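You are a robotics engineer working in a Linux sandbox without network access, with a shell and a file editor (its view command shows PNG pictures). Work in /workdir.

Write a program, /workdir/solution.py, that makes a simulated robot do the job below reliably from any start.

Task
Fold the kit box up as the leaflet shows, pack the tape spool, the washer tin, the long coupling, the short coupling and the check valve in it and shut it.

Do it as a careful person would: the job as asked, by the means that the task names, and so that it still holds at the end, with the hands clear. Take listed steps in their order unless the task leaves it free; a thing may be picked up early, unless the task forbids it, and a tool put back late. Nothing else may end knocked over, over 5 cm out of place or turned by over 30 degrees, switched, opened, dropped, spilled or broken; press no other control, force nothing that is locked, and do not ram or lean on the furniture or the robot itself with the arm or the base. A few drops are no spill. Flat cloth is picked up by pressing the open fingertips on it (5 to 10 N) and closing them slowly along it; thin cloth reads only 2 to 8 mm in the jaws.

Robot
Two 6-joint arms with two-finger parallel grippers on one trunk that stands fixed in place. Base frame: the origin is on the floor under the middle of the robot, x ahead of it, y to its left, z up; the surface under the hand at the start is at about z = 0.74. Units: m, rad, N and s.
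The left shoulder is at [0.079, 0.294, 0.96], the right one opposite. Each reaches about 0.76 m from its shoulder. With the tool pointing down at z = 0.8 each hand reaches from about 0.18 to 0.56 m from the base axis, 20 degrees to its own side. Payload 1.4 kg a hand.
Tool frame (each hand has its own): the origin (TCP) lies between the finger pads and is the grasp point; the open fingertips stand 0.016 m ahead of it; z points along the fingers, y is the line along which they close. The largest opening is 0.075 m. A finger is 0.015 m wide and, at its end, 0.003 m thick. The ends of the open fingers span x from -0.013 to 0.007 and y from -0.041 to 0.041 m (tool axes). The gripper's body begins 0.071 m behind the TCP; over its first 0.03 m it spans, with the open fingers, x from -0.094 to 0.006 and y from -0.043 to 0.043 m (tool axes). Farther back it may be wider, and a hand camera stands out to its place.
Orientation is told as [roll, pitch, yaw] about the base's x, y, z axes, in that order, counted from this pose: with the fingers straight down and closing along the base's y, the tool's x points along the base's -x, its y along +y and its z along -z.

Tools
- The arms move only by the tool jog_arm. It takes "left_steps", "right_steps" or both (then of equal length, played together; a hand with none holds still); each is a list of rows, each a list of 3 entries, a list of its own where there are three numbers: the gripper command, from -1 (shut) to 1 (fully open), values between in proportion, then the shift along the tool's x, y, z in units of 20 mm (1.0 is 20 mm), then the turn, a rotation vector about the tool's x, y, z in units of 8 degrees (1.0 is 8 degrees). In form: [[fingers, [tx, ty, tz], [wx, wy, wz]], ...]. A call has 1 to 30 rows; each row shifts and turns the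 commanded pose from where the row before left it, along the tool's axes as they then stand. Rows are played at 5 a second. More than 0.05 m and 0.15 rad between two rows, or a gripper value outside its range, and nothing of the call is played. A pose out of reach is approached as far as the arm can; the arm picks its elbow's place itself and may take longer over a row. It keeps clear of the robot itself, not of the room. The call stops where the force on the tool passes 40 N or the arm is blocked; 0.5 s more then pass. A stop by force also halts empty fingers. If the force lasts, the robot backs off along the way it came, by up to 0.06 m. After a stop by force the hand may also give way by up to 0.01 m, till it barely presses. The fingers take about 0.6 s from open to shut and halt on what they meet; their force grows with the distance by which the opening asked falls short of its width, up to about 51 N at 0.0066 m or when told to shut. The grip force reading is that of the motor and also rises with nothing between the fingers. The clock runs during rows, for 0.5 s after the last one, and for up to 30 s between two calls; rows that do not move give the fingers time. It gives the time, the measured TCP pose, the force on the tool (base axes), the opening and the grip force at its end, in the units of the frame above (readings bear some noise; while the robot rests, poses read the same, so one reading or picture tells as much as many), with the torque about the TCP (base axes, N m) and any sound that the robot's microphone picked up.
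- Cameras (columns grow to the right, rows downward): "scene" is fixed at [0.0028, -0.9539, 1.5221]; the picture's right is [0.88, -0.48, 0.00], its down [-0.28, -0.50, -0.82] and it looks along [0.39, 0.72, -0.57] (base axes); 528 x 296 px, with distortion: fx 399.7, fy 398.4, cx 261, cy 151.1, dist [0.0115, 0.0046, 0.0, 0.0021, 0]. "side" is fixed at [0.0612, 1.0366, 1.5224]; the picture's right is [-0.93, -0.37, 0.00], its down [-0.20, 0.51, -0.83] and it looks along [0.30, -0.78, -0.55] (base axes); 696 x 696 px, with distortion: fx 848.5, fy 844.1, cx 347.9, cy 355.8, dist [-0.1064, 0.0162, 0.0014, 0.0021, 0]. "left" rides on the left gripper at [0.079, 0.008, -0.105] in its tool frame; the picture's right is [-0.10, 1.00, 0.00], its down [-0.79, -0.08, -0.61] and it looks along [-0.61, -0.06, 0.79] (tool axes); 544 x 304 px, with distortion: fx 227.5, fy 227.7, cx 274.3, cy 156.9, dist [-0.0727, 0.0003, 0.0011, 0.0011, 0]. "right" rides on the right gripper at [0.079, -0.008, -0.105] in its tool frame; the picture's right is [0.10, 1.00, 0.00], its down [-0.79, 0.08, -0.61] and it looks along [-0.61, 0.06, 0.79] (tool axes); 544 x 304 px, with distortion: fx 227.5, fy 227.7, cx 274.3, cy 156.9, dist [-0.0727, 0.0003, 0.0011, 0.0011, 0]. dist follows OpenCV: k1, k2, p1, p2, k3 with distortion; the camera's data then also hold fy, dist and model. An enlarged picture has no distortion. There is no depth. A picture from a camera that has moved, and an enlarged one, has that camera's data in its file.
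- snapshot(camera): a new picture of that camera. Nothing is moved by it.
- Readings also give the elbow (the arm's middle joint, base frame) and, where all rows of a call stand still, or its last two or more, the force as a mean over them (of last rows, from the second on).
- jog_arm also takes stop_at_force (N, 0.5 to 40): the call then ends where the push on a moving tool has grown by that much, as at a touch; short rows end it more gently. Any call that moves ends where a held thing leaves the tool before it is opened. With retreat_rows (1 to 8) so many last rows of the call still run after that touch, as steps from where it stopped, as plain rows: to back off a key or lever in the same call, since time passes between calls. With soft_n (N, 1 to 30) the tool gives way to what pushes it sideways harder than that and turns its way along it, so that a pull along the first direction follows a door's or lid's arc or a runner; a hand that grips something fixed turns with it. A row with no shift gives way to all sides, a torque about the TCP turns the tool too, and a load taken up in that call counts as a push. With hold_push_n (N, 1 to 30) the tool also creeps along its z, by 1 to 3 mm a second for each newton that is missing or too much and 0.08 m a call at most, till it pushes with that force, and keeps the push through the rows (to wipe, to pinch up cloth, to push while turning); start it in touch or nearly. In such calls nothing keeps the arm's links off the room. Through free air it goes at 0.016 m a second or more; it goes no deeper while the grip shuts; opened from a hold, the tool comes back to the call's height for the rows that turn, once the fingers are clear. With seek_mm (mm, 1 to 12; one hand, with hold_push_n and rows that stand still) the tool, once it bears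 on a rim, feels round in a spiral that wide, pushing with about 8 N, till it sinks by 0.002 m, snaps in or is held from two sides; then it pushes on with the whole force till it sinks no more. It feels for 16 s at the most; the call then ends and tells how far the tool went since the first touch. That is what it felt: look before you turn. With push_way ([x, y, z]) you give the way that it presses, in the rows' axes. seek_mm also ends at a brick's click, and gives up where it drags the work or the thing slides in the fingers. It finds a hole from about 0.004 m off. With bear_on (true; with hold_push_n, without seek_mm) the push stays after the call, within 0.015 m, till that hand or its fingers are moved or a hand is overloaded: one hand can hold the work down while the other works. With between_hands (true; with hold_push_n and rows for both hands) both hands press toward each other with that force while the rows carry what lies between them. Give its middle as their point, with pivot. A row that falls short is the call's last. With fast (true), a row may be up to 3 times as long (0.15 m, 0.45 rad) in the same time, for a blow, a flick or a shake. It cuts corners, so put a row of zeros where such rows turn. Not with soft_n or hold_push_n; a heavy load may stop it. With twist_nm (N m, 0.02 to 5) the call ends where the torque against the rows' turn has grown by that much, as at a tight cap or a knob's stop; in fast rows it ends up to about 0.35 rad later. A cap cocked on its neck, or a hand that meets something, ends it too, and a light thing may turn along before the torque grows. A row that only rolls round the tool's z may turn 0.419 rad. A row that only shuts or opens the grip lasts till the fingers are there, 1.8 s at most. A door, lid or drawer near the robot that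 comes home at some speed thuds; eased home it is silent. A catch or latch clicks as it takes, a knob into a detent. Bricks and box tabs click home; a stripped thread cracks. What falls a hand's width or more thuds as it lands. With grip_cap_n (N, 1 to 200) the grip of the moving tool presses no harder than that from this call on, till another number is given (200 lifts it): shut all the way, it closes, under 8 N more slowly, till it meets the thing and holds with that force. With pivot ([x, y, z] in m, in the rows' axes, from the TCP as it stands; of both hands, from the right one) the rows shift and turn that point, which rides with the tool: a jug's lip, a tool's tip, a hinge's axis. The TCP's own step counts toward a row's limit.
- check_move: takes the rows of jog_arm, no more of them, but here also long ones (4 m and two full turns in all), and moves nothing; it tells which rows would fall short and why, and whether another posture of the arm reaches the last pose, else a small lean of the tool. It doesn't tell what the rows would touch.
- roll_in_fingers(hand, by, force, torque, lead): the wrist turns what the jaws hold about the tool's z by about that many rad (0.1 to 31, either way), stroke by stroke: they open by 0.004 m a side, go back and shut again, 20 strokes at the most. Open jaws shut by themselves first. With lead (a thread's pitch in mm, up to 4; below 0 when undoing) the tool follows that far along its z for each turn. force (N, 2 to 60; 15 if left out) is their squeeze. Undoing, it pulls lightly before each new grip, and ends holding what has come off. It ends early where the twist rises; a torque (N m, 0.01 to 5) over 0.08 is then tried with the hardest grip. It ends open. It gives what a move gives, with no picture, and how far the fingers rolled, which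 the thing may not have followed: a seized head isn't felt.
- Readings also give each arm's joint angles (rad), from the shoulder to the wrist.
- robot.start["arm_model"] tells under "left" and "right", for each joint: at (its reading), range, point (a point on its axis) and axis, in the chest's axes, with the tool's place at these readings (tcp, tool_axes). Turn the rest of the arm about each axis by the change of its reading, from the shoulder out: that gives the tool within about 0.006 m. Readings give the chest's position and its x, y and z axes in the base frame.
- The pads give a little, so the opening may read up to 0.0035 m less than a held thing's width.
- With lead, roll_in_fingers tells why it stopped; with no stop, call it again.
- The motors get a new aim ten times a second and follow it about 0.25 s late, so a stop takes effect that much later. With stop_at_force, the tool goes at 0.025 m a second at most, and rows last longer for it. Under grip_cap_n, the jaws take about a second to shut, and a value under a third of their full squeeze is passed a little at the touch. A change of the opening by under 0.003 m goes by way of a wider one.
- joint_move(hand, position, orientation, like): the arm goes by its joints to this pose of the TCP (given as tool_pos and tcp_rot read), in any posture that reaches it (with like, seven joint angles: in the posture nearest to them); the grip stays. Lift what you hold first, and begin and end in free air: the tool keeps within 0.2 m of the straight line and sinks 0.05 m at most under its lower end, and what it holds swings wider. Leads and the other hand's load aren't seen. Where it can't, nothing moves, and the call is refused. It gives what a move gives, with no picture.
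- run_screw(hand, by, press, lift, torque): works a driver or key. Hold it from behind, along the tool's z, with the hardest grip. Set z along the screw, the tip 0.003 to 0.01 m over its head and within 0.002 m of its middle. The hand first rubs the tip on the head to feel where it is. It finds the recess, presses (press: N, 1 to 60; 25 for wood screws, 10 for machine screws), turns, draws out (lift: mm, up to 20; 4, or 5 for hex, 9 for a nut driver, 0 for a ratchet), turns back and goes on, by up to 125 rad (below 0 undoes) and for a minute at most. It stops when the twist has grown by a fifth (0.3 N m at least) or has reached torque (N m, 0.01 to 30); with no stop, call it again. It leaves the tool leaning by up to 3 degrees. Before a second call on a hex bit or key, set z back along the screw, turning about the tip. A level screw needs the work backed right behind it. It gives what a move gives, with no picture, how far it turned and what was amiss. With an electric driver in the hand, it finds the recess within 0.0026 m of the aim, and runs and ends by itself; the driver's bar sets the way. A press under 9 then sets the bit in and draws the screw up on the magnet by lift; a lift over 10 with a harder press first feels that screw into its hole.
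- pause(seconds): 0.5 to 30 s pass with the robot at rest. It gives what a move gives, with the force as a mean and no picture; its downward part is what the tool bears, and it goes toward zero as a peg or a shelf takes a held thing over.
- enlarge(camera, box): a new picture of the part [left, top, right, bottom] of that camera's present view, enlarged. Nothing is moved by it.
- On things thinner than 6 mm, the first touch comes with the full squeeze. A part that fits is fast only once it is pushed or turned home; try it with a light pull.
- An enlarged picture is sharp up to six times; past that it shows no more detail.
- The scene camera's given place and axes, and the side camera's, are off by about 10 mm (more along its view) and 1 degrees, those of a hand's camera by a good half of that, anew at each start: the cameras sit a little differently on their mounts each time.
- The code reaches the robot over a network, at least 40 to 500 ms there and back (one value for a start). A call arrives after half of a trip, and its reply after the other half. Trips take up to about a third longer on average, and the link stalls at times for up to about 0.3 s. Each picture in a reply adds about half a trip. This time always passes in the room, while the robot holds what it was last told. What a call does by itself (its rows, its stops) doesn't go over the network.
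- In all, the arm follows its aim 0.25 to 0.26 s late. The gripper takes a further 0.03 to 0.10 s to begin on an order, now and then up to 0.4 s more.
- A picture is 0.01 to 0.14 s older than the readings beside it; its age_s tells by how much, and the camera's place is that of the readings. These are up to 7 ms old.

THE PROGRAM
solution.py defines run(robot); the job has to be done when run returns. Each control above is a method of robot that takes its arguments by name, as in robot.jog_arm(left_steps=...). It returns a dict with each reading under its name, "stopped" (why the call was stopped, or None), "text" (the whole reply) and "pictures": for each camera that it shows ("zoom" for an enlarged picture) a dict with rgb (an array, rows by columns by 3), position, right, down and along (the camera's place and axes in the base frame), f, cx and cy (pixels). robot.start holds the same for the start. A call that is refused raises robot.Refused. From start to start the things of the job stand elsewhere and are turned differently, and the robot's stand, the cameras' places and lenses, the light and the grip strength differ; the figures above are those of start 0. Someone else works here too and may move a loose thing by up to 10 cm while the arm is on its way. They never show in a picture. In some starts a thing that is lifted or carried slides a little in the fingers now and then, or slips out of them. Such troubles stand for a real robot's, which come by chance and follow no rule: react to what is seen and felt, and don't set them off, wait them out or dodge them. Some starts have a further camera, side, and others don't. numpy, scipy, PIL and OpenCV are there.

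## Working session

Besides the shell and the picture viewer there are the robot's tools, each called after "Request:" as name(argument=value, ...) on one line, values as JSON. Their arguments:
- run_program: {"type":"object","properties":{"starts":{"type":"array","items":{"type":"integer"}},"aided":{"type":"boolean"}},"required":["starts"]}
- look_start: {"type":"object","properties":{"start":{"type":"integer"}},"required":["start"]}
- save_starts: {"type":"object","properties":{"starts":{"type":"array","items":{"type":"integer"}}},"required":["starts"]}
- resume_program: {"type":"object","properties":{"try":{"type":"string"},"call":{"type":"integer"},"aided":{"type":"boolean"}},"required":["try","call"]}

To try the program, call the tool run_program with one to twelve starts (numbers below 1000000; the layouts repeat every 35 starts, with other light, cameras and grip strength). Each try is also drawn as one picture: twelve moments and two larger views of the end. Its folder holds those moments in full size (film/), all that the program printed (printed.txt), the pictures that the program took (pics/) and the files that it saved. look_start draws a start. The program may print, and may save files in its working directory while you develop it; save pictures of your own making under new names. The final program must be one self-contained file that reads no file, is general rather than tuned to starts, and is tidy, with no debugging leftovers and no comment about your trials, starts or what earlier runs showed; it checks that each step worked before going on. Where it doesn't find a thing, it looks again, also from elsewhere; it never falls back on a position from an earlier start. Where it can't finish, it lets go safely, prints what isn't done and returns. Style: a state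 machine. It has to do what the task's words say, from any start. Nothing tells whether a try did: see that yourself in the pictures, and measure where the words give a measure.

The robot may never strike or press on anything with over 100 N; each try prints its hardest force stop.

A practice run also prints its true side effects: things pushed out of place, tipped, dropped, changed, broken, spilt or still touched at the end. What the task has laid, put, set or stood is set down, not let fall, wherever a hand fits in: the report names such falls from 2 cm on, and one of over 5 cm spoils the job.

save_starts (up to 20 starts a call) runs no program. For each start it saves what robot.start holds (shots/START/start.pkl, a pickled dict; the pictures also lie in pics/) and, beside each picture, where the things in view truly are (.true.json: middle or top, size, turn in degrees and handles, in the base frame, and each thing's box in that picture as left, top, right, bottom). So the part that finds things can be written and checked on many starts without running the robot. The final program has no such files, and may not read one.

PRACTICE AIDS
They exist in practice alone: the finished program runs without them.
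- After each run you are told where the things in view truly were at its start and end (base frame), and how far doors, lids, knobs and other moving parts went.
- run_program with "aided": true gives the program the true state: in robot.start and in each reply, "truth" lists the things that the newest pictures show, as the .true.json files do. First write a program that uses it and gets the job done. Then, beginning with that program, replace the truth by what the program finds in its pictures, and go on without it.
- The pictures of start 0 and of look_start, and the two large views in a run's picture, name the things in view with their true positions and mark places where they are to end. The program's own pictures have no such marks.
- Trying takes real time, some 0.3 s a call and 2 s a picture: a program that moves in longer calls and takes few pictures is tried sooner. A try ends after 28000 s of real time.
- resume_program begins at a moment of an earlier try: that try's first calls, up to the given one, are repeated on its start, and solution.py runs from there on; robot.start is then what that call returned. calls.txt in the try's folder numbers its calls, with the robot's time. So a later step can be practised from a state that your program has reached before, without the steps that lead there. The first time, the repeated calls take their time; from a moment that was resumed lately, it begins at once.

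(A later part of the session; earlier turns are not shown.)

```bash
cd /workdir; d=$(ls -d runs/* | tail -1); cut -c1-290 $d/log.txt
```

```text
== t
   TEXT ['stops so far: 1, the hardest at 40 N', 'stopped in row 6 (right hand): the force on the tool passed its limit at 40 N (the readings are from after the stop); the commanded pose is now the measured one']
   TEXT ['stops so far: 1, the hardest at 40 N']
left side 15 t1.5 a4.1 w55.0 S10 | t2.7 a5.5 w55.0 S10 | t8.7 a0.0 w49.9 S0 0.1
   TEXT ['stops so far: 1, the hardest at 40 N']
   TEXT ['stops so far: 1, the hardest at 40 N']
   TEXT ['stops so far: 1, the hardest at 40 N']
   TEXT ['stops so far: 1, the hardest at 40 N']
   TEXT ['stops so far: 1, the hardest at 40 N']
   TEXT ['stops so far: 1, the hardest at 40 N']
   TEXT ['stops so far: 1, the hardest at 40 N']
   TEXT ['stops so far: 1, the hardest at 40 N']
left side 17 t0.5 a3.0 w56.6 S12 | t2.2 a4.9 w56.6 S11 | t8.9 a12.9 w56.0 S16 | t15.7 a20.8 w55.4 S13 | t21.7 a7.1 w33.9 S0 7.1
   TEXT ['stops so far: 1, the hardest at 40 N']
   TEXT ['stops so far: 1, the hardest at 40 N']
   TEXT ['stops so far: 1, the hardest at 40 N']
   TEXT ['stops so far: 1, the hardest at 40 N']
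   TEXT ['stops so far: 1, the hardest at 40 N']
   TEXT ['stops so far: 1, the hardest at 40 N']
   TEXT ['stops so far: 1, the hardest at 40 N']
   TEXT ['stops so far: 1, the hardest at 40 N']
   TEXT ['stops so far: 1, the hardest at 40 N']
   TEXT ['stops so far: 1, the hardest at 40 N']
left side 20 t0.6 a10.0 w55.0 S18 | t2.2 a11.9 w55.0 S16 | t8.5 a19.4 w54.7 S16 | t16.4 a26.5 w47.7 S15 | t22.6 a33.0 w47.4 S18 | t29.0 a39.7 w47.0 S17 | t36.1 a46.9 w47.0 S16 18.0
   TEXT ['stops so far: 1, the hardest at 40 N']
   TEXT ['stops so far: 1, the hardest at 40 N']
   TEXT ['stops so far: 1, the hardest at 40 N']
   TEXT ['stops so far: 1, the hardest at 40 N']
   TEXT ['stops so far: 1, the hardest at 40 N']
   TEXT ['stops so far: 1, the hardest at 40 N']
   TEXT ['stops so far: 1, the hardest at 40 N']
   TEXT ['stops so far: 1, the hardest at 40 N', 'stopped in row 6 (right hand): the held thing left the tool; the commanded pose is now the measured one']
   TEXT ['stops so far: 1, the hardest at 40 N']
right side 15 t0.9 a3.5 w49.3 S11 | t3.2 a5.7 w49.0 S11 | t9.4 a12.4 w49.0 S10 | t16.3 a19.5 w47.4 S10 | t22.8 a26.3 w47.4 S11 | t29.5 a6.6 w37.1 S0 6.7
   TEXT ['stops so far: 1, the hardest at 40 N']
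   TEXT ['stops so far: 1, the hardest at 40 N']
   TEXT ['stops so far: 1, the hardest at 40 N']
   TEXT ['stops so far: 1, the hardest at 40 N']
   TEXT ['stops so far: 1, the hardest at 40 N']
   TEXT ['stops so far: 1, the hardest at 40 N']
   TEXT ['stops so far: 1, the hardest at 40 N']
   TEXT ['stops so far: 1, the hardest at 40 N']
   TEXT ['stops so far: 1, the hardest at 40 N']
   TEXT ['stops so far: 1, the hardest at 40 N']
right side 17 t-0.9 a9.3 w50.9 S12 | t1.9 a12.5 w50.6 S12 | t8.6 a19.8 w50.6 S10 | t15.4 a26.9 w48.0 S13 | t21.8 a33.4 w47.7 S11 | t29.0 a40.8 w47.0 S14 | t35.8 a47.7 w46.7 S12 18.8
   TEXT ['stops so far: 1, the hardest at 40 N']
   TEXT ['stops so far: 1, the hardest at 40 N']
   TEXT ['stops so far: 1, the hardest at 40 N']
   TEXT ['stops so far: 1, the hardest at 40 N']
   TEXT ['stops so far: 1, the hardest at 40 N']
   TEXT ['stops so far: 1, the hardest at 40 N']
inner wall 15 t1.0 a0.2 w38.4 S1 | t1.4 a0.4 w16.3 S3 | tnan a0.5 w0.0 S1 0.4
   TEXT ['stops so far: 1, the hardest at 40 N']
   TEXT ['stops so far: 1, the hardest at 40 N']
   TEXT ['stops so far: 1, the hardest at 40 N']
   TEXT ['stops so far: 1, the hardest at 40 N']
   TEXT ['stops so far: 1, the hardest at 40 N']
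inner wall 17 t1.3 a0.4 w38.1 S2 | t1.7 a0.8 w21.4 S1 0.6
   TEXT ['stops so far: 1, the hardest at 40 N']
   TEXT ['stops so far: 1, the hardest at 40 N']
   TEXT ['stops so far: 1, the hardest at 40 N']
   TEXT ['stops so far: 1, the hardest at 40 N']
   TEXT ['stops so far: 1, the hardest at 40 N']
   TEXT ['stops so far: 1, the hardest at 40 N']
   TEXT ['stops so far: 1, the hardest at 40 N']
   TEXT ['stops so far: 1, the hardest at 40 N']
   TEXT ['stops so far: 1, the hardest at 40 N']
   TEXT ['stops so far: 2, the hardest at 40 N', 'stopped in row 2 (right hand): the force on the tool passed its limit at 40 N (the readings are from after the stop); the commanded pose is now the measured one']
inner wall 20 t1.4 a0.4 w39.4 S0 | t1.7 a0.7 w22.1 S5 | tnan a0.8 w0.0 S45 | tnan a0.8 w0.0 S45 | tnan a0.8 w0.0 S45 | tnan a0.8 w0.0 S46 | tnan a0.9 w0.0 S46 0.9
   TEXT ['stops so far: 2, the hardest at 40 N']
   TEXT ['stops so far: 2, the hardest at 40 N']
   TEXT ['stops so far: 2, the hardest at 40 N']
   TEXT ['stops so far: 2, the hardest at 40 N']
   TEXT ['stops so far: 2, the hardest at 40 N']
   TEXT ['stops so far: 2, the hardest at 40 N']
   TEXT ['stops so far: 2, the hardest at 40 N']
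   TEXT ['stops so far: 2, the hardest at 40 N']
   TEXT ['stops so far: 2, the hardest at 40 N']
   TEXT ['stops so far: 2, the hardest at 40 N']
   TEXT ['stops so far: 2, the hardest at 40 N']
left lid wing 15 t0.4 a3.1 w47.0 S14 | t2.2 a5.3 w47.0 S13 | t9.1 a13.1 w46.7 S11 | t17.2 a20.0 w39.7 S12 | tnan a5.1 w0.0 S13 | tnan a5.1 w0.0 S13 | tnan a5.1 w0.0 S13 5.1
   TEXT ['stops so far: 2, the hardest at 40 N']
   TEXT ['stops so far: 2, the hardest at 40 N']
   TEXT ['stops so far: 2, the hardest at 40 N']
   TEXT ['stops so far: 2, the hardest at 40 N']
   TEXT ['stops so far: 2, the hardest at 40 N']
   TEXT ['stops so far: 2, the hardest at 40 N']
   TEXT ['stops so far: 2, the hardest at 40 N']
   TEXT ['stops so far: 2, the hardest at 40 N']
   TEXT ['stops so far: 2, the hardest at 40 N']
   TEXT ['stops so far: 2, the hardest at 40 N']
left lid wing 17 t0.1 a8.0 w48.6 S14 | t2.0 a10.3 w48.3 S14 | t8.9 a18.6 w48.0 S12 | t16.6 a26.5 w42.2 S8 | t22.7 a31.1 w39.7 S16 | t29.2 a37.8 w39.4 S16 | t36.3 a45.1 w39.4 S15 18.3
   TEXT ['stops so far: 2, the hardest at 40 N']
   TEXT ['stops so far: 2, the hardest at 40 N']
   TEXT ['stops so far: 2, the hardest at 40 N']
   TEXT ['stops so far: 2, the hardest at 40 N']
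   TEXT ['stops so far: 2, the hardest at 40 N']
   TEXT ['stops so far: 2, the hardest at 40 N']
   TEXT ['stops so far: 2, the hardest at 40 N']
   TEXT ['stops so far: 2, the hardest at 40 N']
   TEXT ['stops so far: 2, the hardest at 40 N']
right lid wing 15 t1.0 a4.6 w41.3 S10 | t2.9 a6.5 w41.0 S10 | t9.5 a13.3 w40.0 S13 | t16.0 a19.8 w40.0 S12 | t22.6 a26.6 w39.7 S11 | t29.1 a6.9 w15.4 S0 6.9
   TEXT ['stops so far: 2, the hardest at 40 N']
   TEXT ['stops so far: 2, the hardest at 40 N']
   TEXT ['stops so far: 2, the hardest at 40 N']
   TEXT ['stops so far: 2, the hardest at 40 N']
   TEXT ['stops so far: 2, the hardest at 40 N']
   TEXT ['stops so far: 2, the hardest at 40 N']
   TEXT ['stops so far: 2, the hardest at 40 N']
   TEXT ['stops so far: 2, the hardest at 40 N']
   TEXT ['stops so far: 2, the hardest at 40 N']
   TEXT ['stops so far: 2, the hardest at 40 N']
right lid wing 17 t0.5 a10.9 w41.3 S14 | t3.2 a13.9 w41.3 S14 | t9.2 a20.5 w41.0 S12 | t15.6 a27.3 w40.6 S11 | t22.3 a34.1 w39.7 S13 | t29.0 a40.8 w39.4 S11 | t36.8 a48.7 w39.0 S15 21.1
   TEXT ['stops so far: 2, the hardest at 40 N']
   TEXT ['stops so far: 2, the hardest at 40 N']
   TEXT ['stops so far: 2, the hardest at 40 N']
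   TEXT ['stops so far: 2, the hardest at 40 N']
   TEXT ['stops so far: 2, the hardest at 40 N']
   TEXT ['stops so far: 2, the hardest at 40 N']
   TEXT ['stops so far: 2, the hardest at 40 N']
   TEXT ['stops so far: 2, the hardest at 40 N']
   TEXT ['stops so far: 2, the hardest at 40 N']
   TEXT ['stops so far: 2, the hardest at 40 N']
lid flap 15 t0.6 a3.4 w50.6 S9 | t3.0 a6.4 w49.6 S12 | t9.2 a13.8 w49.3 S9 | t17.3 a20.7 w40.0 S12 | t22.8 a25.9 w39.7 S11 | t30.2 a33.3 w39.7 S11 | t36.4 a39.7 w39.4 S10 15.1
```

```bash
cd /workdir; ls; ls dev runs
```

```text
dev
pics
runs
shots
solution.py
start0
dev:
cal.py
e1.py
e2.py
e3.py
e4.py
e5.py
hand.py
last.sh
lay.py
lib0.py
lib1.py
mk.py
offs.py
util.py

runs:
002_start0
003_start0
004_start13
005_start13
006_start13
007_start13
008_start13
009_start13
010_start13
011_start13
012_start13
013_start13
014_start13
015_start13
016_start13
017_start13
018_start13
019_start13
020_start13
021_start13
022_start13
023_start13
024_start13
025_start13
026_start13
027_start13
```

```bash
cd /workdir; cat dev/lib0.py dev/lib1.py
```

```text
import numpy as np, time, pickle, cv2
from scipy.spatial.transform import Rotation as Rot
np.set_printoptions(precision=4,suppress=True,linewidth=200)
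R0=np.diag([-1.,1,-1])
LOGF=open('log.txt','w')
def log(*a): print(*a,file=LOGF,flush=True)
def rv(v): return cv2.Rodrigues(np.asarray(v,float))[0]
def vr(R): return Rot.from_matrix(R).as_rotvec()
def T_(p=(0,0,0),R=np.eye(3)):
    T=np.eye(4); T[:3,:3]=R; T[:3,3]=p; return T
def inv(T): return T_(-T[:3,:3].T@T[:3,3],T[:3,:3].T)
def rpy(r,p,y): return Rot.from_euler('xyz',[r,p,y],degrees=True).as_matrix()@R0
def lerp(A,B,t): return T_(A[:3,3]+(B[:3,3]-A[:3,3])*t, A[:3,:3]@rv(vr(A[:3,:3].T@B[:3,:3])*t))
class Halt(Exception): pass
J6=[0,1,3,4,5,6]
class Kin:
    def __init__(s,start,h):
        m=start['arm_model'][h]; c=np.array([0,0,0.96])
        s.q0=np.array(m['at'])[J6]; s.rng=np.array(m['range'])[J6]
        s.pt=np.array(m['point'])[J6]+c; a=np.array(m['axis'])[J6]; s.ax=a/np.linalg.norm(a,axis=1)[:,None]
        s.T0=T_(np.array(m['tcp'])+c,Rot.from_matrix(np.array(m['tool_axes']).T).as_matrix())
    def fk(s,q,jac=False):
        R=np.eye(3); p=np.zeros(3); A=[];P=[]
        for i in range(6):
            A.append(R@s.ax[i]); P.append(R@s.pt[i]+p)
            Ri=rv(s.ax[i]*(q[i]-s.q0[i])); p=p+R@(s.pt[i]-Ri@s.pt[i]); R=R@Ri
        T=T_(p,R)@s.T0
        if not jac: return T
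        A=np.array(A);P=np.array(P)
        return T,np.vstack([np.cross(A,T[:3,3]-P).T,A.T]),P
    def ik(s,T,q):
        q=np.array(q,float)
        for it in range(60):
            C,J,_=s.fk(q,True); e=np.r_[T[:3,3]-C[:3,3],vr(T[:3,:3]@C[:3,:3].T)]
            if np.abs(e).max()<1e-6: break
            d=np.linalg.solve(J.T@J+1e-5*np.eye(6),J.T@e); q=np.clip(q+d/max(1,np.abs(d).max()/0.3),s.rng[:,0],s.rng[:,1])
        return q,np.abs(e).max()
class Bot:
    def __init__(s,robot):
        s.robot=robot; s.r=robot.start; s.kin={h:Kin(robot.start,h) for h in('left','right')}
        s.cmd={h:s.pose(h) for h in s.kin}; s.grip={h:1. for h in s.kin}; s.rec=[]; s.cams=robot.start['pictures']
    def pose(s,h): return T_(s.r[h+'_tool_pos'],Rot.from_euler('xyz',s.r[h+'_tcp_rot']).as_matrix()@R0)
    def q(s,h): return np.array(s.r[h+'_joint angles'])[J6]
    def play(s,paths,**kw):
        n=max(len(p) for p in paths.values())
        for k in range(0,n,30):
            a={}
            for h,p in paths.items():
                rows=[]
                for i in range(k,min(n,k+30)):
                    T=p[min(i,len(p)-1)]; D=inv(s.cmd[h])@T; s.cmd[h]=T
                    rows.append([float(s.grip[h]),(D[:3,3]/0.02).tolist(),(np.degrees(vr(D[:3,:3]))/8).tolist()])
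                a[h+'_steps']=rows
            s.r=s.robot.jog_arm(**a,**kw)
            s.rec.append(dict(kind='move',cmd=dict(s.cmd),r={k:v for k,v in s.r.items() if k not in('pictures',)}))
            if s.r['stopped'] or 'out of reach' in s.r['text']: log('STOP',s.r['stopped'],[l for l in s.r['text'].split('\n') if 'reach' in l]); raise Halt
        return True
    def line(s,A,B,step=0.025,turn=0.11):
        n=int(max(1,np.ceil(np.linalg.norm(A[:3,3]-B[:3,3])/step),np.ceil(np.linalg.norm(vr(A[:3,:3].T@B[:3,:3]))/turn)))
        return [lerp(A,B,(i+1)/n) for i in range(n)]
    def go(s,step=0.025,**t): return s.play({h:s.line(s.cmd[h],T,step) for h,T in t.items()})
    def keep(s,r,cam):
        p=list(r['pictures'].values())[0]
        s.rec.append(dict(kind='pic',cam=cam,pic=p,r={k:v for k,v in r.items() if k not in('pictures',)})); s.last=r; return p
    def snap(s,cam): return s.keep(s.robot.snapshot(camera=cam),cam)
    def enlarge(s,cam,box): return s.keep(s.robot.enlarge(camera=cam,box=box),cam)
    def zoom(s,cam,P,half):
        c=s.cams[cam]; d=np.array(P)-c['position']; z=d@c['along']; H,W=c['rgb'].shape[:2]
        u=c['cx']+c['f']*(d@c['right'])/z; v=c['cy']+c['f']*(d@c['down'])/z; e=half*c['f']/z; ew=e*W/H
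        u=np.clip(u,ew,W-ew); v=np.clip(v,e,H-e)
        return s.enlarge(cam,[int(u-ew),int(v-e),int(u+ew),int(v+e)])
    def save(s): pickle.dump(dict(start=s.robot.start,rec=s.rec),open('rec.pkl','wb'))
    def jgo(s,h,T,step=0.07):
        k=s.kin[h]; q0=k.ik(s.cmd[h],s.q(h))[0]; q,e=k.ik(T,q0)
        if e>1e-3: return False
        n=2
        while True:
            P=[k.fk(q0+(q-q0)*i/n) for i in range(n+1)]
            if all(len(s.line(a,c,0.03,0.12))==1 for a,c in zip(P,P[1:])): break
            n+=1
        return s.play({h:P[1:]})
DEBUG=0
KP=np.array([80,80,80,10,10,10.])
CAL=dict(left=np.array([21,0,7,-27,43,-51])/1000,right=np.array([-27,19,-13,34,-10.5,60])/1000)
def grav(k,q):
    T,J,P=k.fk(q,True); A=J[3:].T
    ms=[(1,1.4,(P[1]+P[2])/2),(2,1.0,(P[2]+P[3])/2),(3,0.45,(P[3]+P[4])/2),(4,0.4,P[5]),(5,0.7,(T@[-0.04,0,-0.095,1])[:3])]
    return np.array([sum(A[i]@np.cross(c-P[i],[0,0,-9.81*m]) for l,m,c in ms if l>=i) for i in range(6)])
def ori(yaw,lean=0,tilt=0):
    """lean: body toward the camera side; tilt: +y finger lower"""
    return rpy(0,0,yaw)@rv([np.radians(tilt),0,0])@rv([0,-np.radians(lean),0])
class W:
    """waypoint: tool point pt (mm) at P, orientation R, force F exerted at fp (mm), opening w (mm)"""
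    def __init__(s,P,R,pt=(0,0,16),F=(0,0,0),fp=None,w=None,M=(0,0,0)):
        s.T=T_(np.array(P)-R@np.array(pt)/1000,R); s.w=w
        s.F=np.r_[F,np.cross(R@np.array(pt if fp is None else fp)/1000,F)+M]
class Bot2(Bot):
    def __init__(s,robot):
        super().__init__(robot); s.qc={h:s.qm(h) for h in s.kin}; s.qd=dict(s.qc); s.dirs={h:np.zeros(6) for h in s.kin}
        s.des={h:s.true(h) for h in s.kin}; s.tr={}; s.F={h:np.zeros(6) for h in s.kin}; s.w={h:s.r[h+'_opening']*1000 for h in s.kin}
    def qm(s,h): return s.kin[h].ik(s.pose(h),s.q(h))[0]
    def off(s,h,q): return CAL[h]+np.array([0,0,0,.012,0,0])*grav(s.kin[h],q)
    def true(s,h): q=s.qm(h); return s.kin[h].fk(q+s.off(h,q))
    def point(s,h,pt): return (s.true(h)@np.r_[np.array(pt)/1000,1])[:3]
    def plan(s,h,way,step=0.02,turn=None):
        k=s.kin[h]; out=[]; cur=s.cmd[h]; qd=s.qd[h]; first=True; F0=s.F[h]
        for w in way:
            L=s.line(s.des[h],w.T,step,turn or min(.1,step*8))
            if w.w is not None: s.w[h]=w.w
            for i,P in enumerate(L):
                o=s.off(h,qd); q,e=k.ik(P,qd+o)
                if e>2e-3: log('UNREACHABLE',h,P[:3,3],e,q); raise Halt
                q=q-o; d=np.where(np.abs(q-qd)>3e-4,np.sign(q-qd),s.dirs[h]); s.dirs[h]=d
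                J=k.fk(q,True)[1]; Fi=F0+(w.F-F0)*(i+1)/len(L); g=grav(k,q); lim=lambda F:F/max(1,np.linalg.norm(J[:3]@(J.T@F/KP))/.118); Fi=lim(Fi)
                fr=((np.array([6,6.5,6.5,19,17,12])+np.array([0,2.1,2.3,3,3,0])*np.abs(g-J.T@Fi))*d+np.array([0,-.42,0,-3,0,0])*g)/1000
                for qc in ([qd+fr+J.T@lim(F0)/KP] if first else [])+[q+fr+J.T@Fi/KP]:
                    C=k.fk(qc); out+=[(T,s.w[h]) for T in s.line(cur,C,0.045,0.14)]; cur=C; s.qc[h]=qc
                if DEBUG: log("IMP",h,d,np.linalg.solve(J.T,KP*(qc-q)).round(1))
                first=False; qd=q
            s.des[h]=w.T; F0=w.F
        s.qd[h]=qd; s.F[h]=F0; return out+[out[-1]]
    def play(s,paths,**kw):
        n=max(len(p) for p in paths.values())
        for k in range(0,n,30):
            a={}
            for h,p in paths.items():
                rows=[]
                for i in range(k,min(n,k+30)):
                    T,w=p[min(i,len(p)-1)]; D=inv(s.cmd[h])@T; s.cmd[h]=T
                    rows.append([float(np.clip(w/37.5-1,-1,1)),(D[:3,3]/0.02).tolist(),(np.degrees(vr(D[:3,:3]))/8).tolist()])
                a[h+'_steps']=rows
            s.r=s.robot.jog_arm(**a,**kw)
            s.rec.append(dict(kind='move',cmd=dict(s.cmd),r={k:v for k,v in s.r.items() if k not in('pictures',)}))
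            x=[l for l in s.r['text'].split('\n') if not l.startswith(('left_','right_','chest','clock')) and 'allow a turn' not in l]
            if x: log('   TEXT',x)
            if s.r['stopped']:
                for h in s.kin:
                    s.cmd[h]=s.pose(h); s.qc[h]=s.qd[h]=s.qm(h); s.des[h]=s.true(h); s.F[h]=np.zeros(6)
                return
            if s.r['stopped'] or 'out of reach' in s.r['text']: raise Halt
    def mv(s,step=0.02,tag='',turn=None,cap=None,**ways):
        s.play({h:s.plan(h,w if isinstance(w,list) else [w],step,turn) for h,w in ways.items()},**({'grip_cap_n':cap} if cap else {}))
        for t in s.r.get('truth',[]): s.tr[t['name']]=t
        for h in ways:
            s.rec[-1].setdefault('x',{})[h]=dict(qc=s.qc[h],qd=s.qd[h],qm=s.qm(h),dirs=s.dirs[h])
            T=s.true(h)
            if tag: log(tag,h[0],'e',*((T-s.des[h])[:3,3]*1000).round().astype(int),'F',*np.round(s.r[h+'_force']).astype(int),'w',round(s.r[h+'_opening']*1000,1),s.r[h+'_gripper_force'],*s.angles())
    def angles(s):
        tr=s.r.get('truth',[])
        return ' '.join(f"{t['name'][8:]}={t['now']}" for t in tr if abs(t.get('now',0))>=1),[t['centre']+[t['yaw'],t['tilt']] for t in tr if t['name']=='kit box']
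```

```bash
cd /workdir; cat dev/e5.py; cat dev/mk.py; cat dev/last.sh
```

```text
import base64
TIP=(-1.5,0,16); KEYS='cmd qc qd dirs des tr F w model'.split()
class X(Bot2):
    def __init__(s,robot):
        s.calls=0; s.stage=None
        if STATE:
            s.__dict__.update(pickle.loads(base64.b64decode(STATE))); s.robot=robot; s.r=robot.start; s.rec=[]; s.kin={h:Kin(s.model,h) for h in s.cmd}
            s.cams={k:dict(v,rgb=np.zeros(v['rgb'])) for k,v in s.cams.items()}
        else:
            super().__init__(robot); s.model={'arm_model':robot.start['arm_model']}
            for t in robot.start['truth']: s.tr[t['name']]=t
        s.find()
    def mark(s,name):
        log('==',name); pickle.dump(dict({k:getattr(s,k) for k in KEYS},stage=name,calls=s.calls+len(s.rec),cams={k:dict(v,rgb=v['rgb'].shape) for k,v in s.cams.items()}),open(f'state_{name}.pkl','wb'))
    def find(s):
        k=s.tr['kit box']; s.B=np.r_[k['centre'][:2],.74]; s.yaw=k['yaw']; s.RB=rv([0,0,np.radians(s.yaw)])
    def at(s,p): return s.B+s.RB@np.array(p,float)/1000
    def W(s,p,o,pt=TIP,F=(0,0,0),**k): return W(s.at(p),s.RB@ori(*o),pt,F=s.RB@np.array(F,float),**k)
    def ang(s,n): return s.tr['kit box '+n]['now']
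    def pic(s,p=(0,0,30),r=.2,cam='side'): s.zoom(cam,s.at(p),r)
    def angles(s):
        new={n[8:]:t['now'] for n,t in s.tr.items() if 'now' in t}; old=getattr(s,'old',{}); s.old=new
        k=s.tr['kit box']; pose=k['centre']+[k['yaw'],k['tilt']]; ch=pose!=getattr(s,'op',0); s.op=pose
        return ' '.join(f"{''.join(w[0] for w in n.split())}={a}" for n,a in new.items() if abs(a-old.get(n,0))>=.7),pose if ch else ''
def hold(b,h,p,o,P=18):
    b.mv(cap=200,**{h:[b.W((*p,80),o,w=0),b.W((*p,10),o)]})
    b.mv(step=.004,tag='hold',**{h:[b.W((*p,3),o),b.W((*p,1),o,F=(0,0,-P/2)),b.W((*p,0),o,F=(0,0,-P))]}); b.held=h,p,o
def unhold(b,h,p,o):
    b.mv(**{h:[b.W((*p,2),o,F=(0,0,-6)),b.W((*p,6),o),b.W((*p,90),o)]})
def home(b,h):
    sg=1 if h=='left' else -1
    b.mv(step=.035,cap=200,**{h:W([.33,sg*.3,.9],ori(-sg*45),w=0)})
def pinch(b,h,E,n,yaw,name,w=73,lean=0):
    n=np.r_[n,0.]; sg=np.sign(ori(yaw)[:,1]@n); ta=lambda w:(-1.5,-sg*w/2,16); tb=lambda w:(-1.5,sg*w/2,16); O=lambda t:(yaw,lean,sg*t); P=17.5; t0=-5.5
    A=lambda z:np.r_[E,z]-4*n
    for it in range(4):
        b.find()
        b.mv(cap=200,**{h:[b.W(A(75 if it==0 else 30),O(t0),ta(w),w=w),b.W(A(8),O(t0),ta(w))]})
        b.mv(step=.004,**{h:[b.W(A(0),O(t0),ta(w)),b.W(A(-.5),O(t0),ta(w),F=(0,0,-P/2)),b.W(A(-1),O(t0),ta(w),F=(0,0,-P))]})
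        b.mv(cap=11,tag='roll',**{h:[b.W(A(-1),O(t0+.8*i),ta(w-min(15,3.5*i)),F=(0,0,-P),fp=(0,sg*(-33+min(i,6)*10),16),w=w-3.5*i) for i in range(1,9)]})
        w1=b.r[h+'_opening']*1000; PB=(b.point(h,tb(w1))-b.B)@b.RB*1000; T=34
        b.mv(turn=.08,tag='tilt',**{h:[b.W(PB,O(t),tb(w1),F=n*min(3,t/5)-[0,0,P],w=w1-14) for t in np.arange(4,T+1,3.75)]})
        b.mv(tag='off',**{h:[b.W(PB,O(T),tb(w1),F=(0,0,-10),w=w1+5),b.W(PB,O(T),tb(w1+5),F=(0,0,-4)),b.W(PB+[0,0,10],O(T),tb(w1+5),w=w1+15),b.W(PB+[0,0,70],O(15),tb(w1))]})
        if b.ang(name)>8: break
    b.find()
def push(b,h,C,n,yaw,L=51,lean=0):
    n=np.r_[n,0.]; sg=np.sign(ori(yaw)[:,1]@n); o=(yaw,lean,0); up=np.array([0,0,1.])
    def P(a,r,f):
        c,s=np.cos(np.radians(a)),np.sin(np.radians(a)); t=n*s+up*c
        return b.W(np.r_[C,1.5]+r*(up*s-n*c)-1.5*t,o,(-1.5,sg*3,16),F=f*(t if a>50 else n))
    S=np.r_[C,0]-n*(L+10)
    b.mv(cap=200,**{h:[b.W(S+up*75,o,w=0),b.W(S+up*4,o)]})
    b.mv(step=.006,tag='p45',**{h:[P(2,L-2,2),P(10,L-4,4),P(22,L-6,4),P(45,L-10,3)]})
    b.mv(step=.01,tag='p140',**{h:[P(a,L-13,2.5) for a in (60,80,100,120,140,142,142,142)]})
    b.mv(tag='up',**{h:[P(125,L+5,0),P(100,80,0)]})
def ear(b,h,sx,sy,o):
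    P=lambda x,y,z=26:b.W((sx*x,sy*y,z),o)
    b.mv(**{h:[P(120,108,80),P(120,108)]})
    b.mv(step=.01,tag='ear90',**{h:[P(85,108),P(62,94),P(56,70)]})
    b.mv(step=.008,tag='ear135',**{h:[P(62,52),P(70,43),P(70,43)]})
    b.mv(tag='earup',**{h:[P(60,60,45),P(60,75,80)]})
def trial(b,h,E,n,yaw,name,cap,Fi,e,g=4,lean=0,P=18,T=12,w=73,N=9):
    n=np.r_[n,0.]; sg=np.sign(ori(yaw)[:,1]@n); ta=lambda w:(-1.5,-sg*w/2,16); tb=lambda w:(-1.5,sg*w/2,16); O=lambda t:(yaw,lean,sg*(t+e)); t0=-5.5
    A=lambda z:np.r_[E,z]-g*n; out=[]; loc=lambda p:(b.point(h,p)-b.B)@b.RB*1000
    def st():
        ww=b.r[h+'_opening']*1000; a=loc(ta(ww)); c=loc(tb(ww))
        out.append(f"t{np.degrees(np.arcsin((a-c)[2]/ww)):.1f} a{b.ang(name)} w{ww:.1f} S{b.r[h+'_gripper_force']:.0f}")
    b.find()
    b.mv(cap=200,**{h:[b.W(A(60),O(t0),ta(w),w=w),b.W(A(8),O(t0),ta(w))]})
    b.mv(step=.004,**{h:[b.W(A(0),O(t0),ta(w)),b.W(A(-.5),O(t0),ta(w),F=(0,0,-P/2)),b.W(A(-1),O(t0),ta(w),F=(0,0,-P))]}); st()
    b.mv(cap=cap,**{h:[b.W(A(-1),O(t0+6*u),ta(w-min(15,30*u)),F=n*Fi*u-[0,0,P],fp=(0,sg*(-33+min(u,.75)*80),16),w=w-30*u) for u in np.arange(1,N+1)/N]}); st()
    w1=b.r[h+'_opening']*1000; PB=loc(tb(w1))
    for T in (3,10,17,24,31,38):
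        b.mv(turn=.04,cap=cap+T%2*.3,**{h:[b.W(PB,O(T-e),tb(w1),F=n*Fi-[0,0,P],w=0)]}); st()
        if b.r[h+'_gripper_force']<3: break
        w2=b.r[h+'_opening']*1000; PB=PB-n*(w1-w2); w1=w2
    b.mv(**{h:[b.W(PB,O(T-e),tb(w1),F=(0,0,-10),w=w1+5),b.W(PB,O(T-e),tb(w1+5),F=(0,0,-4)),b.W(PB+[0,0,10],O(T-e),tb(w1+5),w=w1+15),b.W(PB+[0,0,60],O(10),tb(w1))]})
    return ' | '.join(out[1:]),b.ang(name)
def s_t(b):
    for h,E,n,yaw,name,lean,w in (('right',(-142.2,0),(1,0),90,'left side',0,73),('right',(142.2,-20),(-1,0),90,'right side',8,73),('right',(0,-182.5),(0,1),0,'inner wall',0,68),
        ('left',(-130,214),(1,0),-90,'left lid wing',0,65),('left',(130,214),(-1,0),-90,'right lid wing',12,65),('left',(0,313.3),(0,-1),0,'lid flap',0,65)):
        if name=='left lid wing': home(b,'right')
        for cap,P in ((15,19),(17,22),(20,25)):
            o,r=trial(b,h,E,n,yaw,name,cap,0,.5,lean=lean,w=w,P=P); log(name,cap,o,r)
            if r>10: break
def run(robot):
    b=X(robot); S=[k[2:] for k in globals() if k.startswith('s_')]
    try:
        for n in S[S.index(b.stage) if b.stage else 0:]: b.mark(n); globals()['s_'+n](b)
    except Halt: b.pic()
    finally: b.save()
import sys,pickle,base64,glob
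src=open('dev/lib0.py').read()+open('dev/lib1.py').read()
st=None
if len(sys.argv)>3:
    d=glob.glob(f'runs/{int(sys.argv[2]):03d}_*')[0]; raw=open(f'{d}/state_{sys.argv[3]}.pkl','rb').read(); st=base64.b64encode(raw).decode()
    print(d,'call',pickle.loads(raw)['calls'])
src+=f'STATE={st!r}\n'+open('dev/'+sys.argv[1]).read()
open('solution.py','w').write(src); compile(src,'s','exec')
# dry run on an ideal robot
import os,numpy as np; sys.path.insert(0,'/workdir/dev'); import hand
start=pickle.load(open('runs/020_start13/rec.pkl','rb'))['start']; os.makedirs('/tmp/dry',exist_ok=True); os.chdir('/tmp/dry'); G={}; exec(src,G)
class Fake:
    def __init__(s): s.start=start; s.rows=0
    def jog_arm(s,**k):
        s.rows+=len(k.get('left_steps') or k['right_steps']); b=sys._getframe(1).f_locals['s']; r=dict(start,stopped=None,text='clock')
        for h in b.kin:
            T=b.kin[h].fk(b.qd[h]); r[h+'_tool_pos']=T[:3,3]; r[h+'_tcp_rot']=G['Rot'].from_matrix(T[:3,:3]@G['R0']).as_euler('xyz'); r[h+'_joint angles']=np.insert(b.qd[h],2,0); r[h+'_opening']=max(0,b.w[h])/1000
        g=hand.gap(b.des['left'],max(0,round(b.w['left'])),b.des['right'],max(0,round(b.w['right'])))
        if g[0]<12: G['log']('GAP',g)
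        for h in b.kin:
            P=hand.cloud(max(0,round(b.w[h])),6.)[0]@b.des[h][:3,:3].T+b.des[h][:3,3]; m=P[(P[:,2]<.91)&(P[:,2]>.79),0]
            if len(m) and m.min()<.175: G['log']('BODY',h,m.min())
        r['truth']=[dict(t,now=20) if 'now' in t else dict(t,centre=[*b.B[:2],.741],yaw=b.yaw) if t['name']=='kit box' else t for t in b.tr.values()]
        return r
    def enlarge(s,**k): return start
    snapshot=pause=enlarge
f=Fake(); G['run'](f); L=open('log.txt').read().split('\n')
print('dry rows',f.rows,' | '.join(l for l in L if l.startswith(('==','UNRE','GAP','BODY'))))
#!/bin/bash
# usage: last.sh [cols] [scale] [index list]
cd /workdir; d=$(ls -d runs/* | tail -1); cut -c1-${W:-230} $d/log.txt | tail -${N:-60}; tail -8 $d/printed.txt
python3 -c "
import sys,glob; sys.path.insert(0,'dev')
from util import *
f=[x for x in sorted(glob.glob('$d/pics/*.png')) if '/000_' not in x]
sel='$3'
if sel: f=eval('f[%s]'%sel) if ':' in sel else [f[int(i)] for i in sel.split(',')]
print([x.split('/')[-1][:-4] for x in f])
ims=[np.array(Image.open(i).convert('RGB')) for i in f]
ims=[cv2.resize(i[60:-180],(544,356),interpolation=cv2.INTER_AREA) if i.shape[0]>600 else i for i in ims]
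tile(ims,${1:-3},'/tmp/o.png',${2:-0.7})"
```

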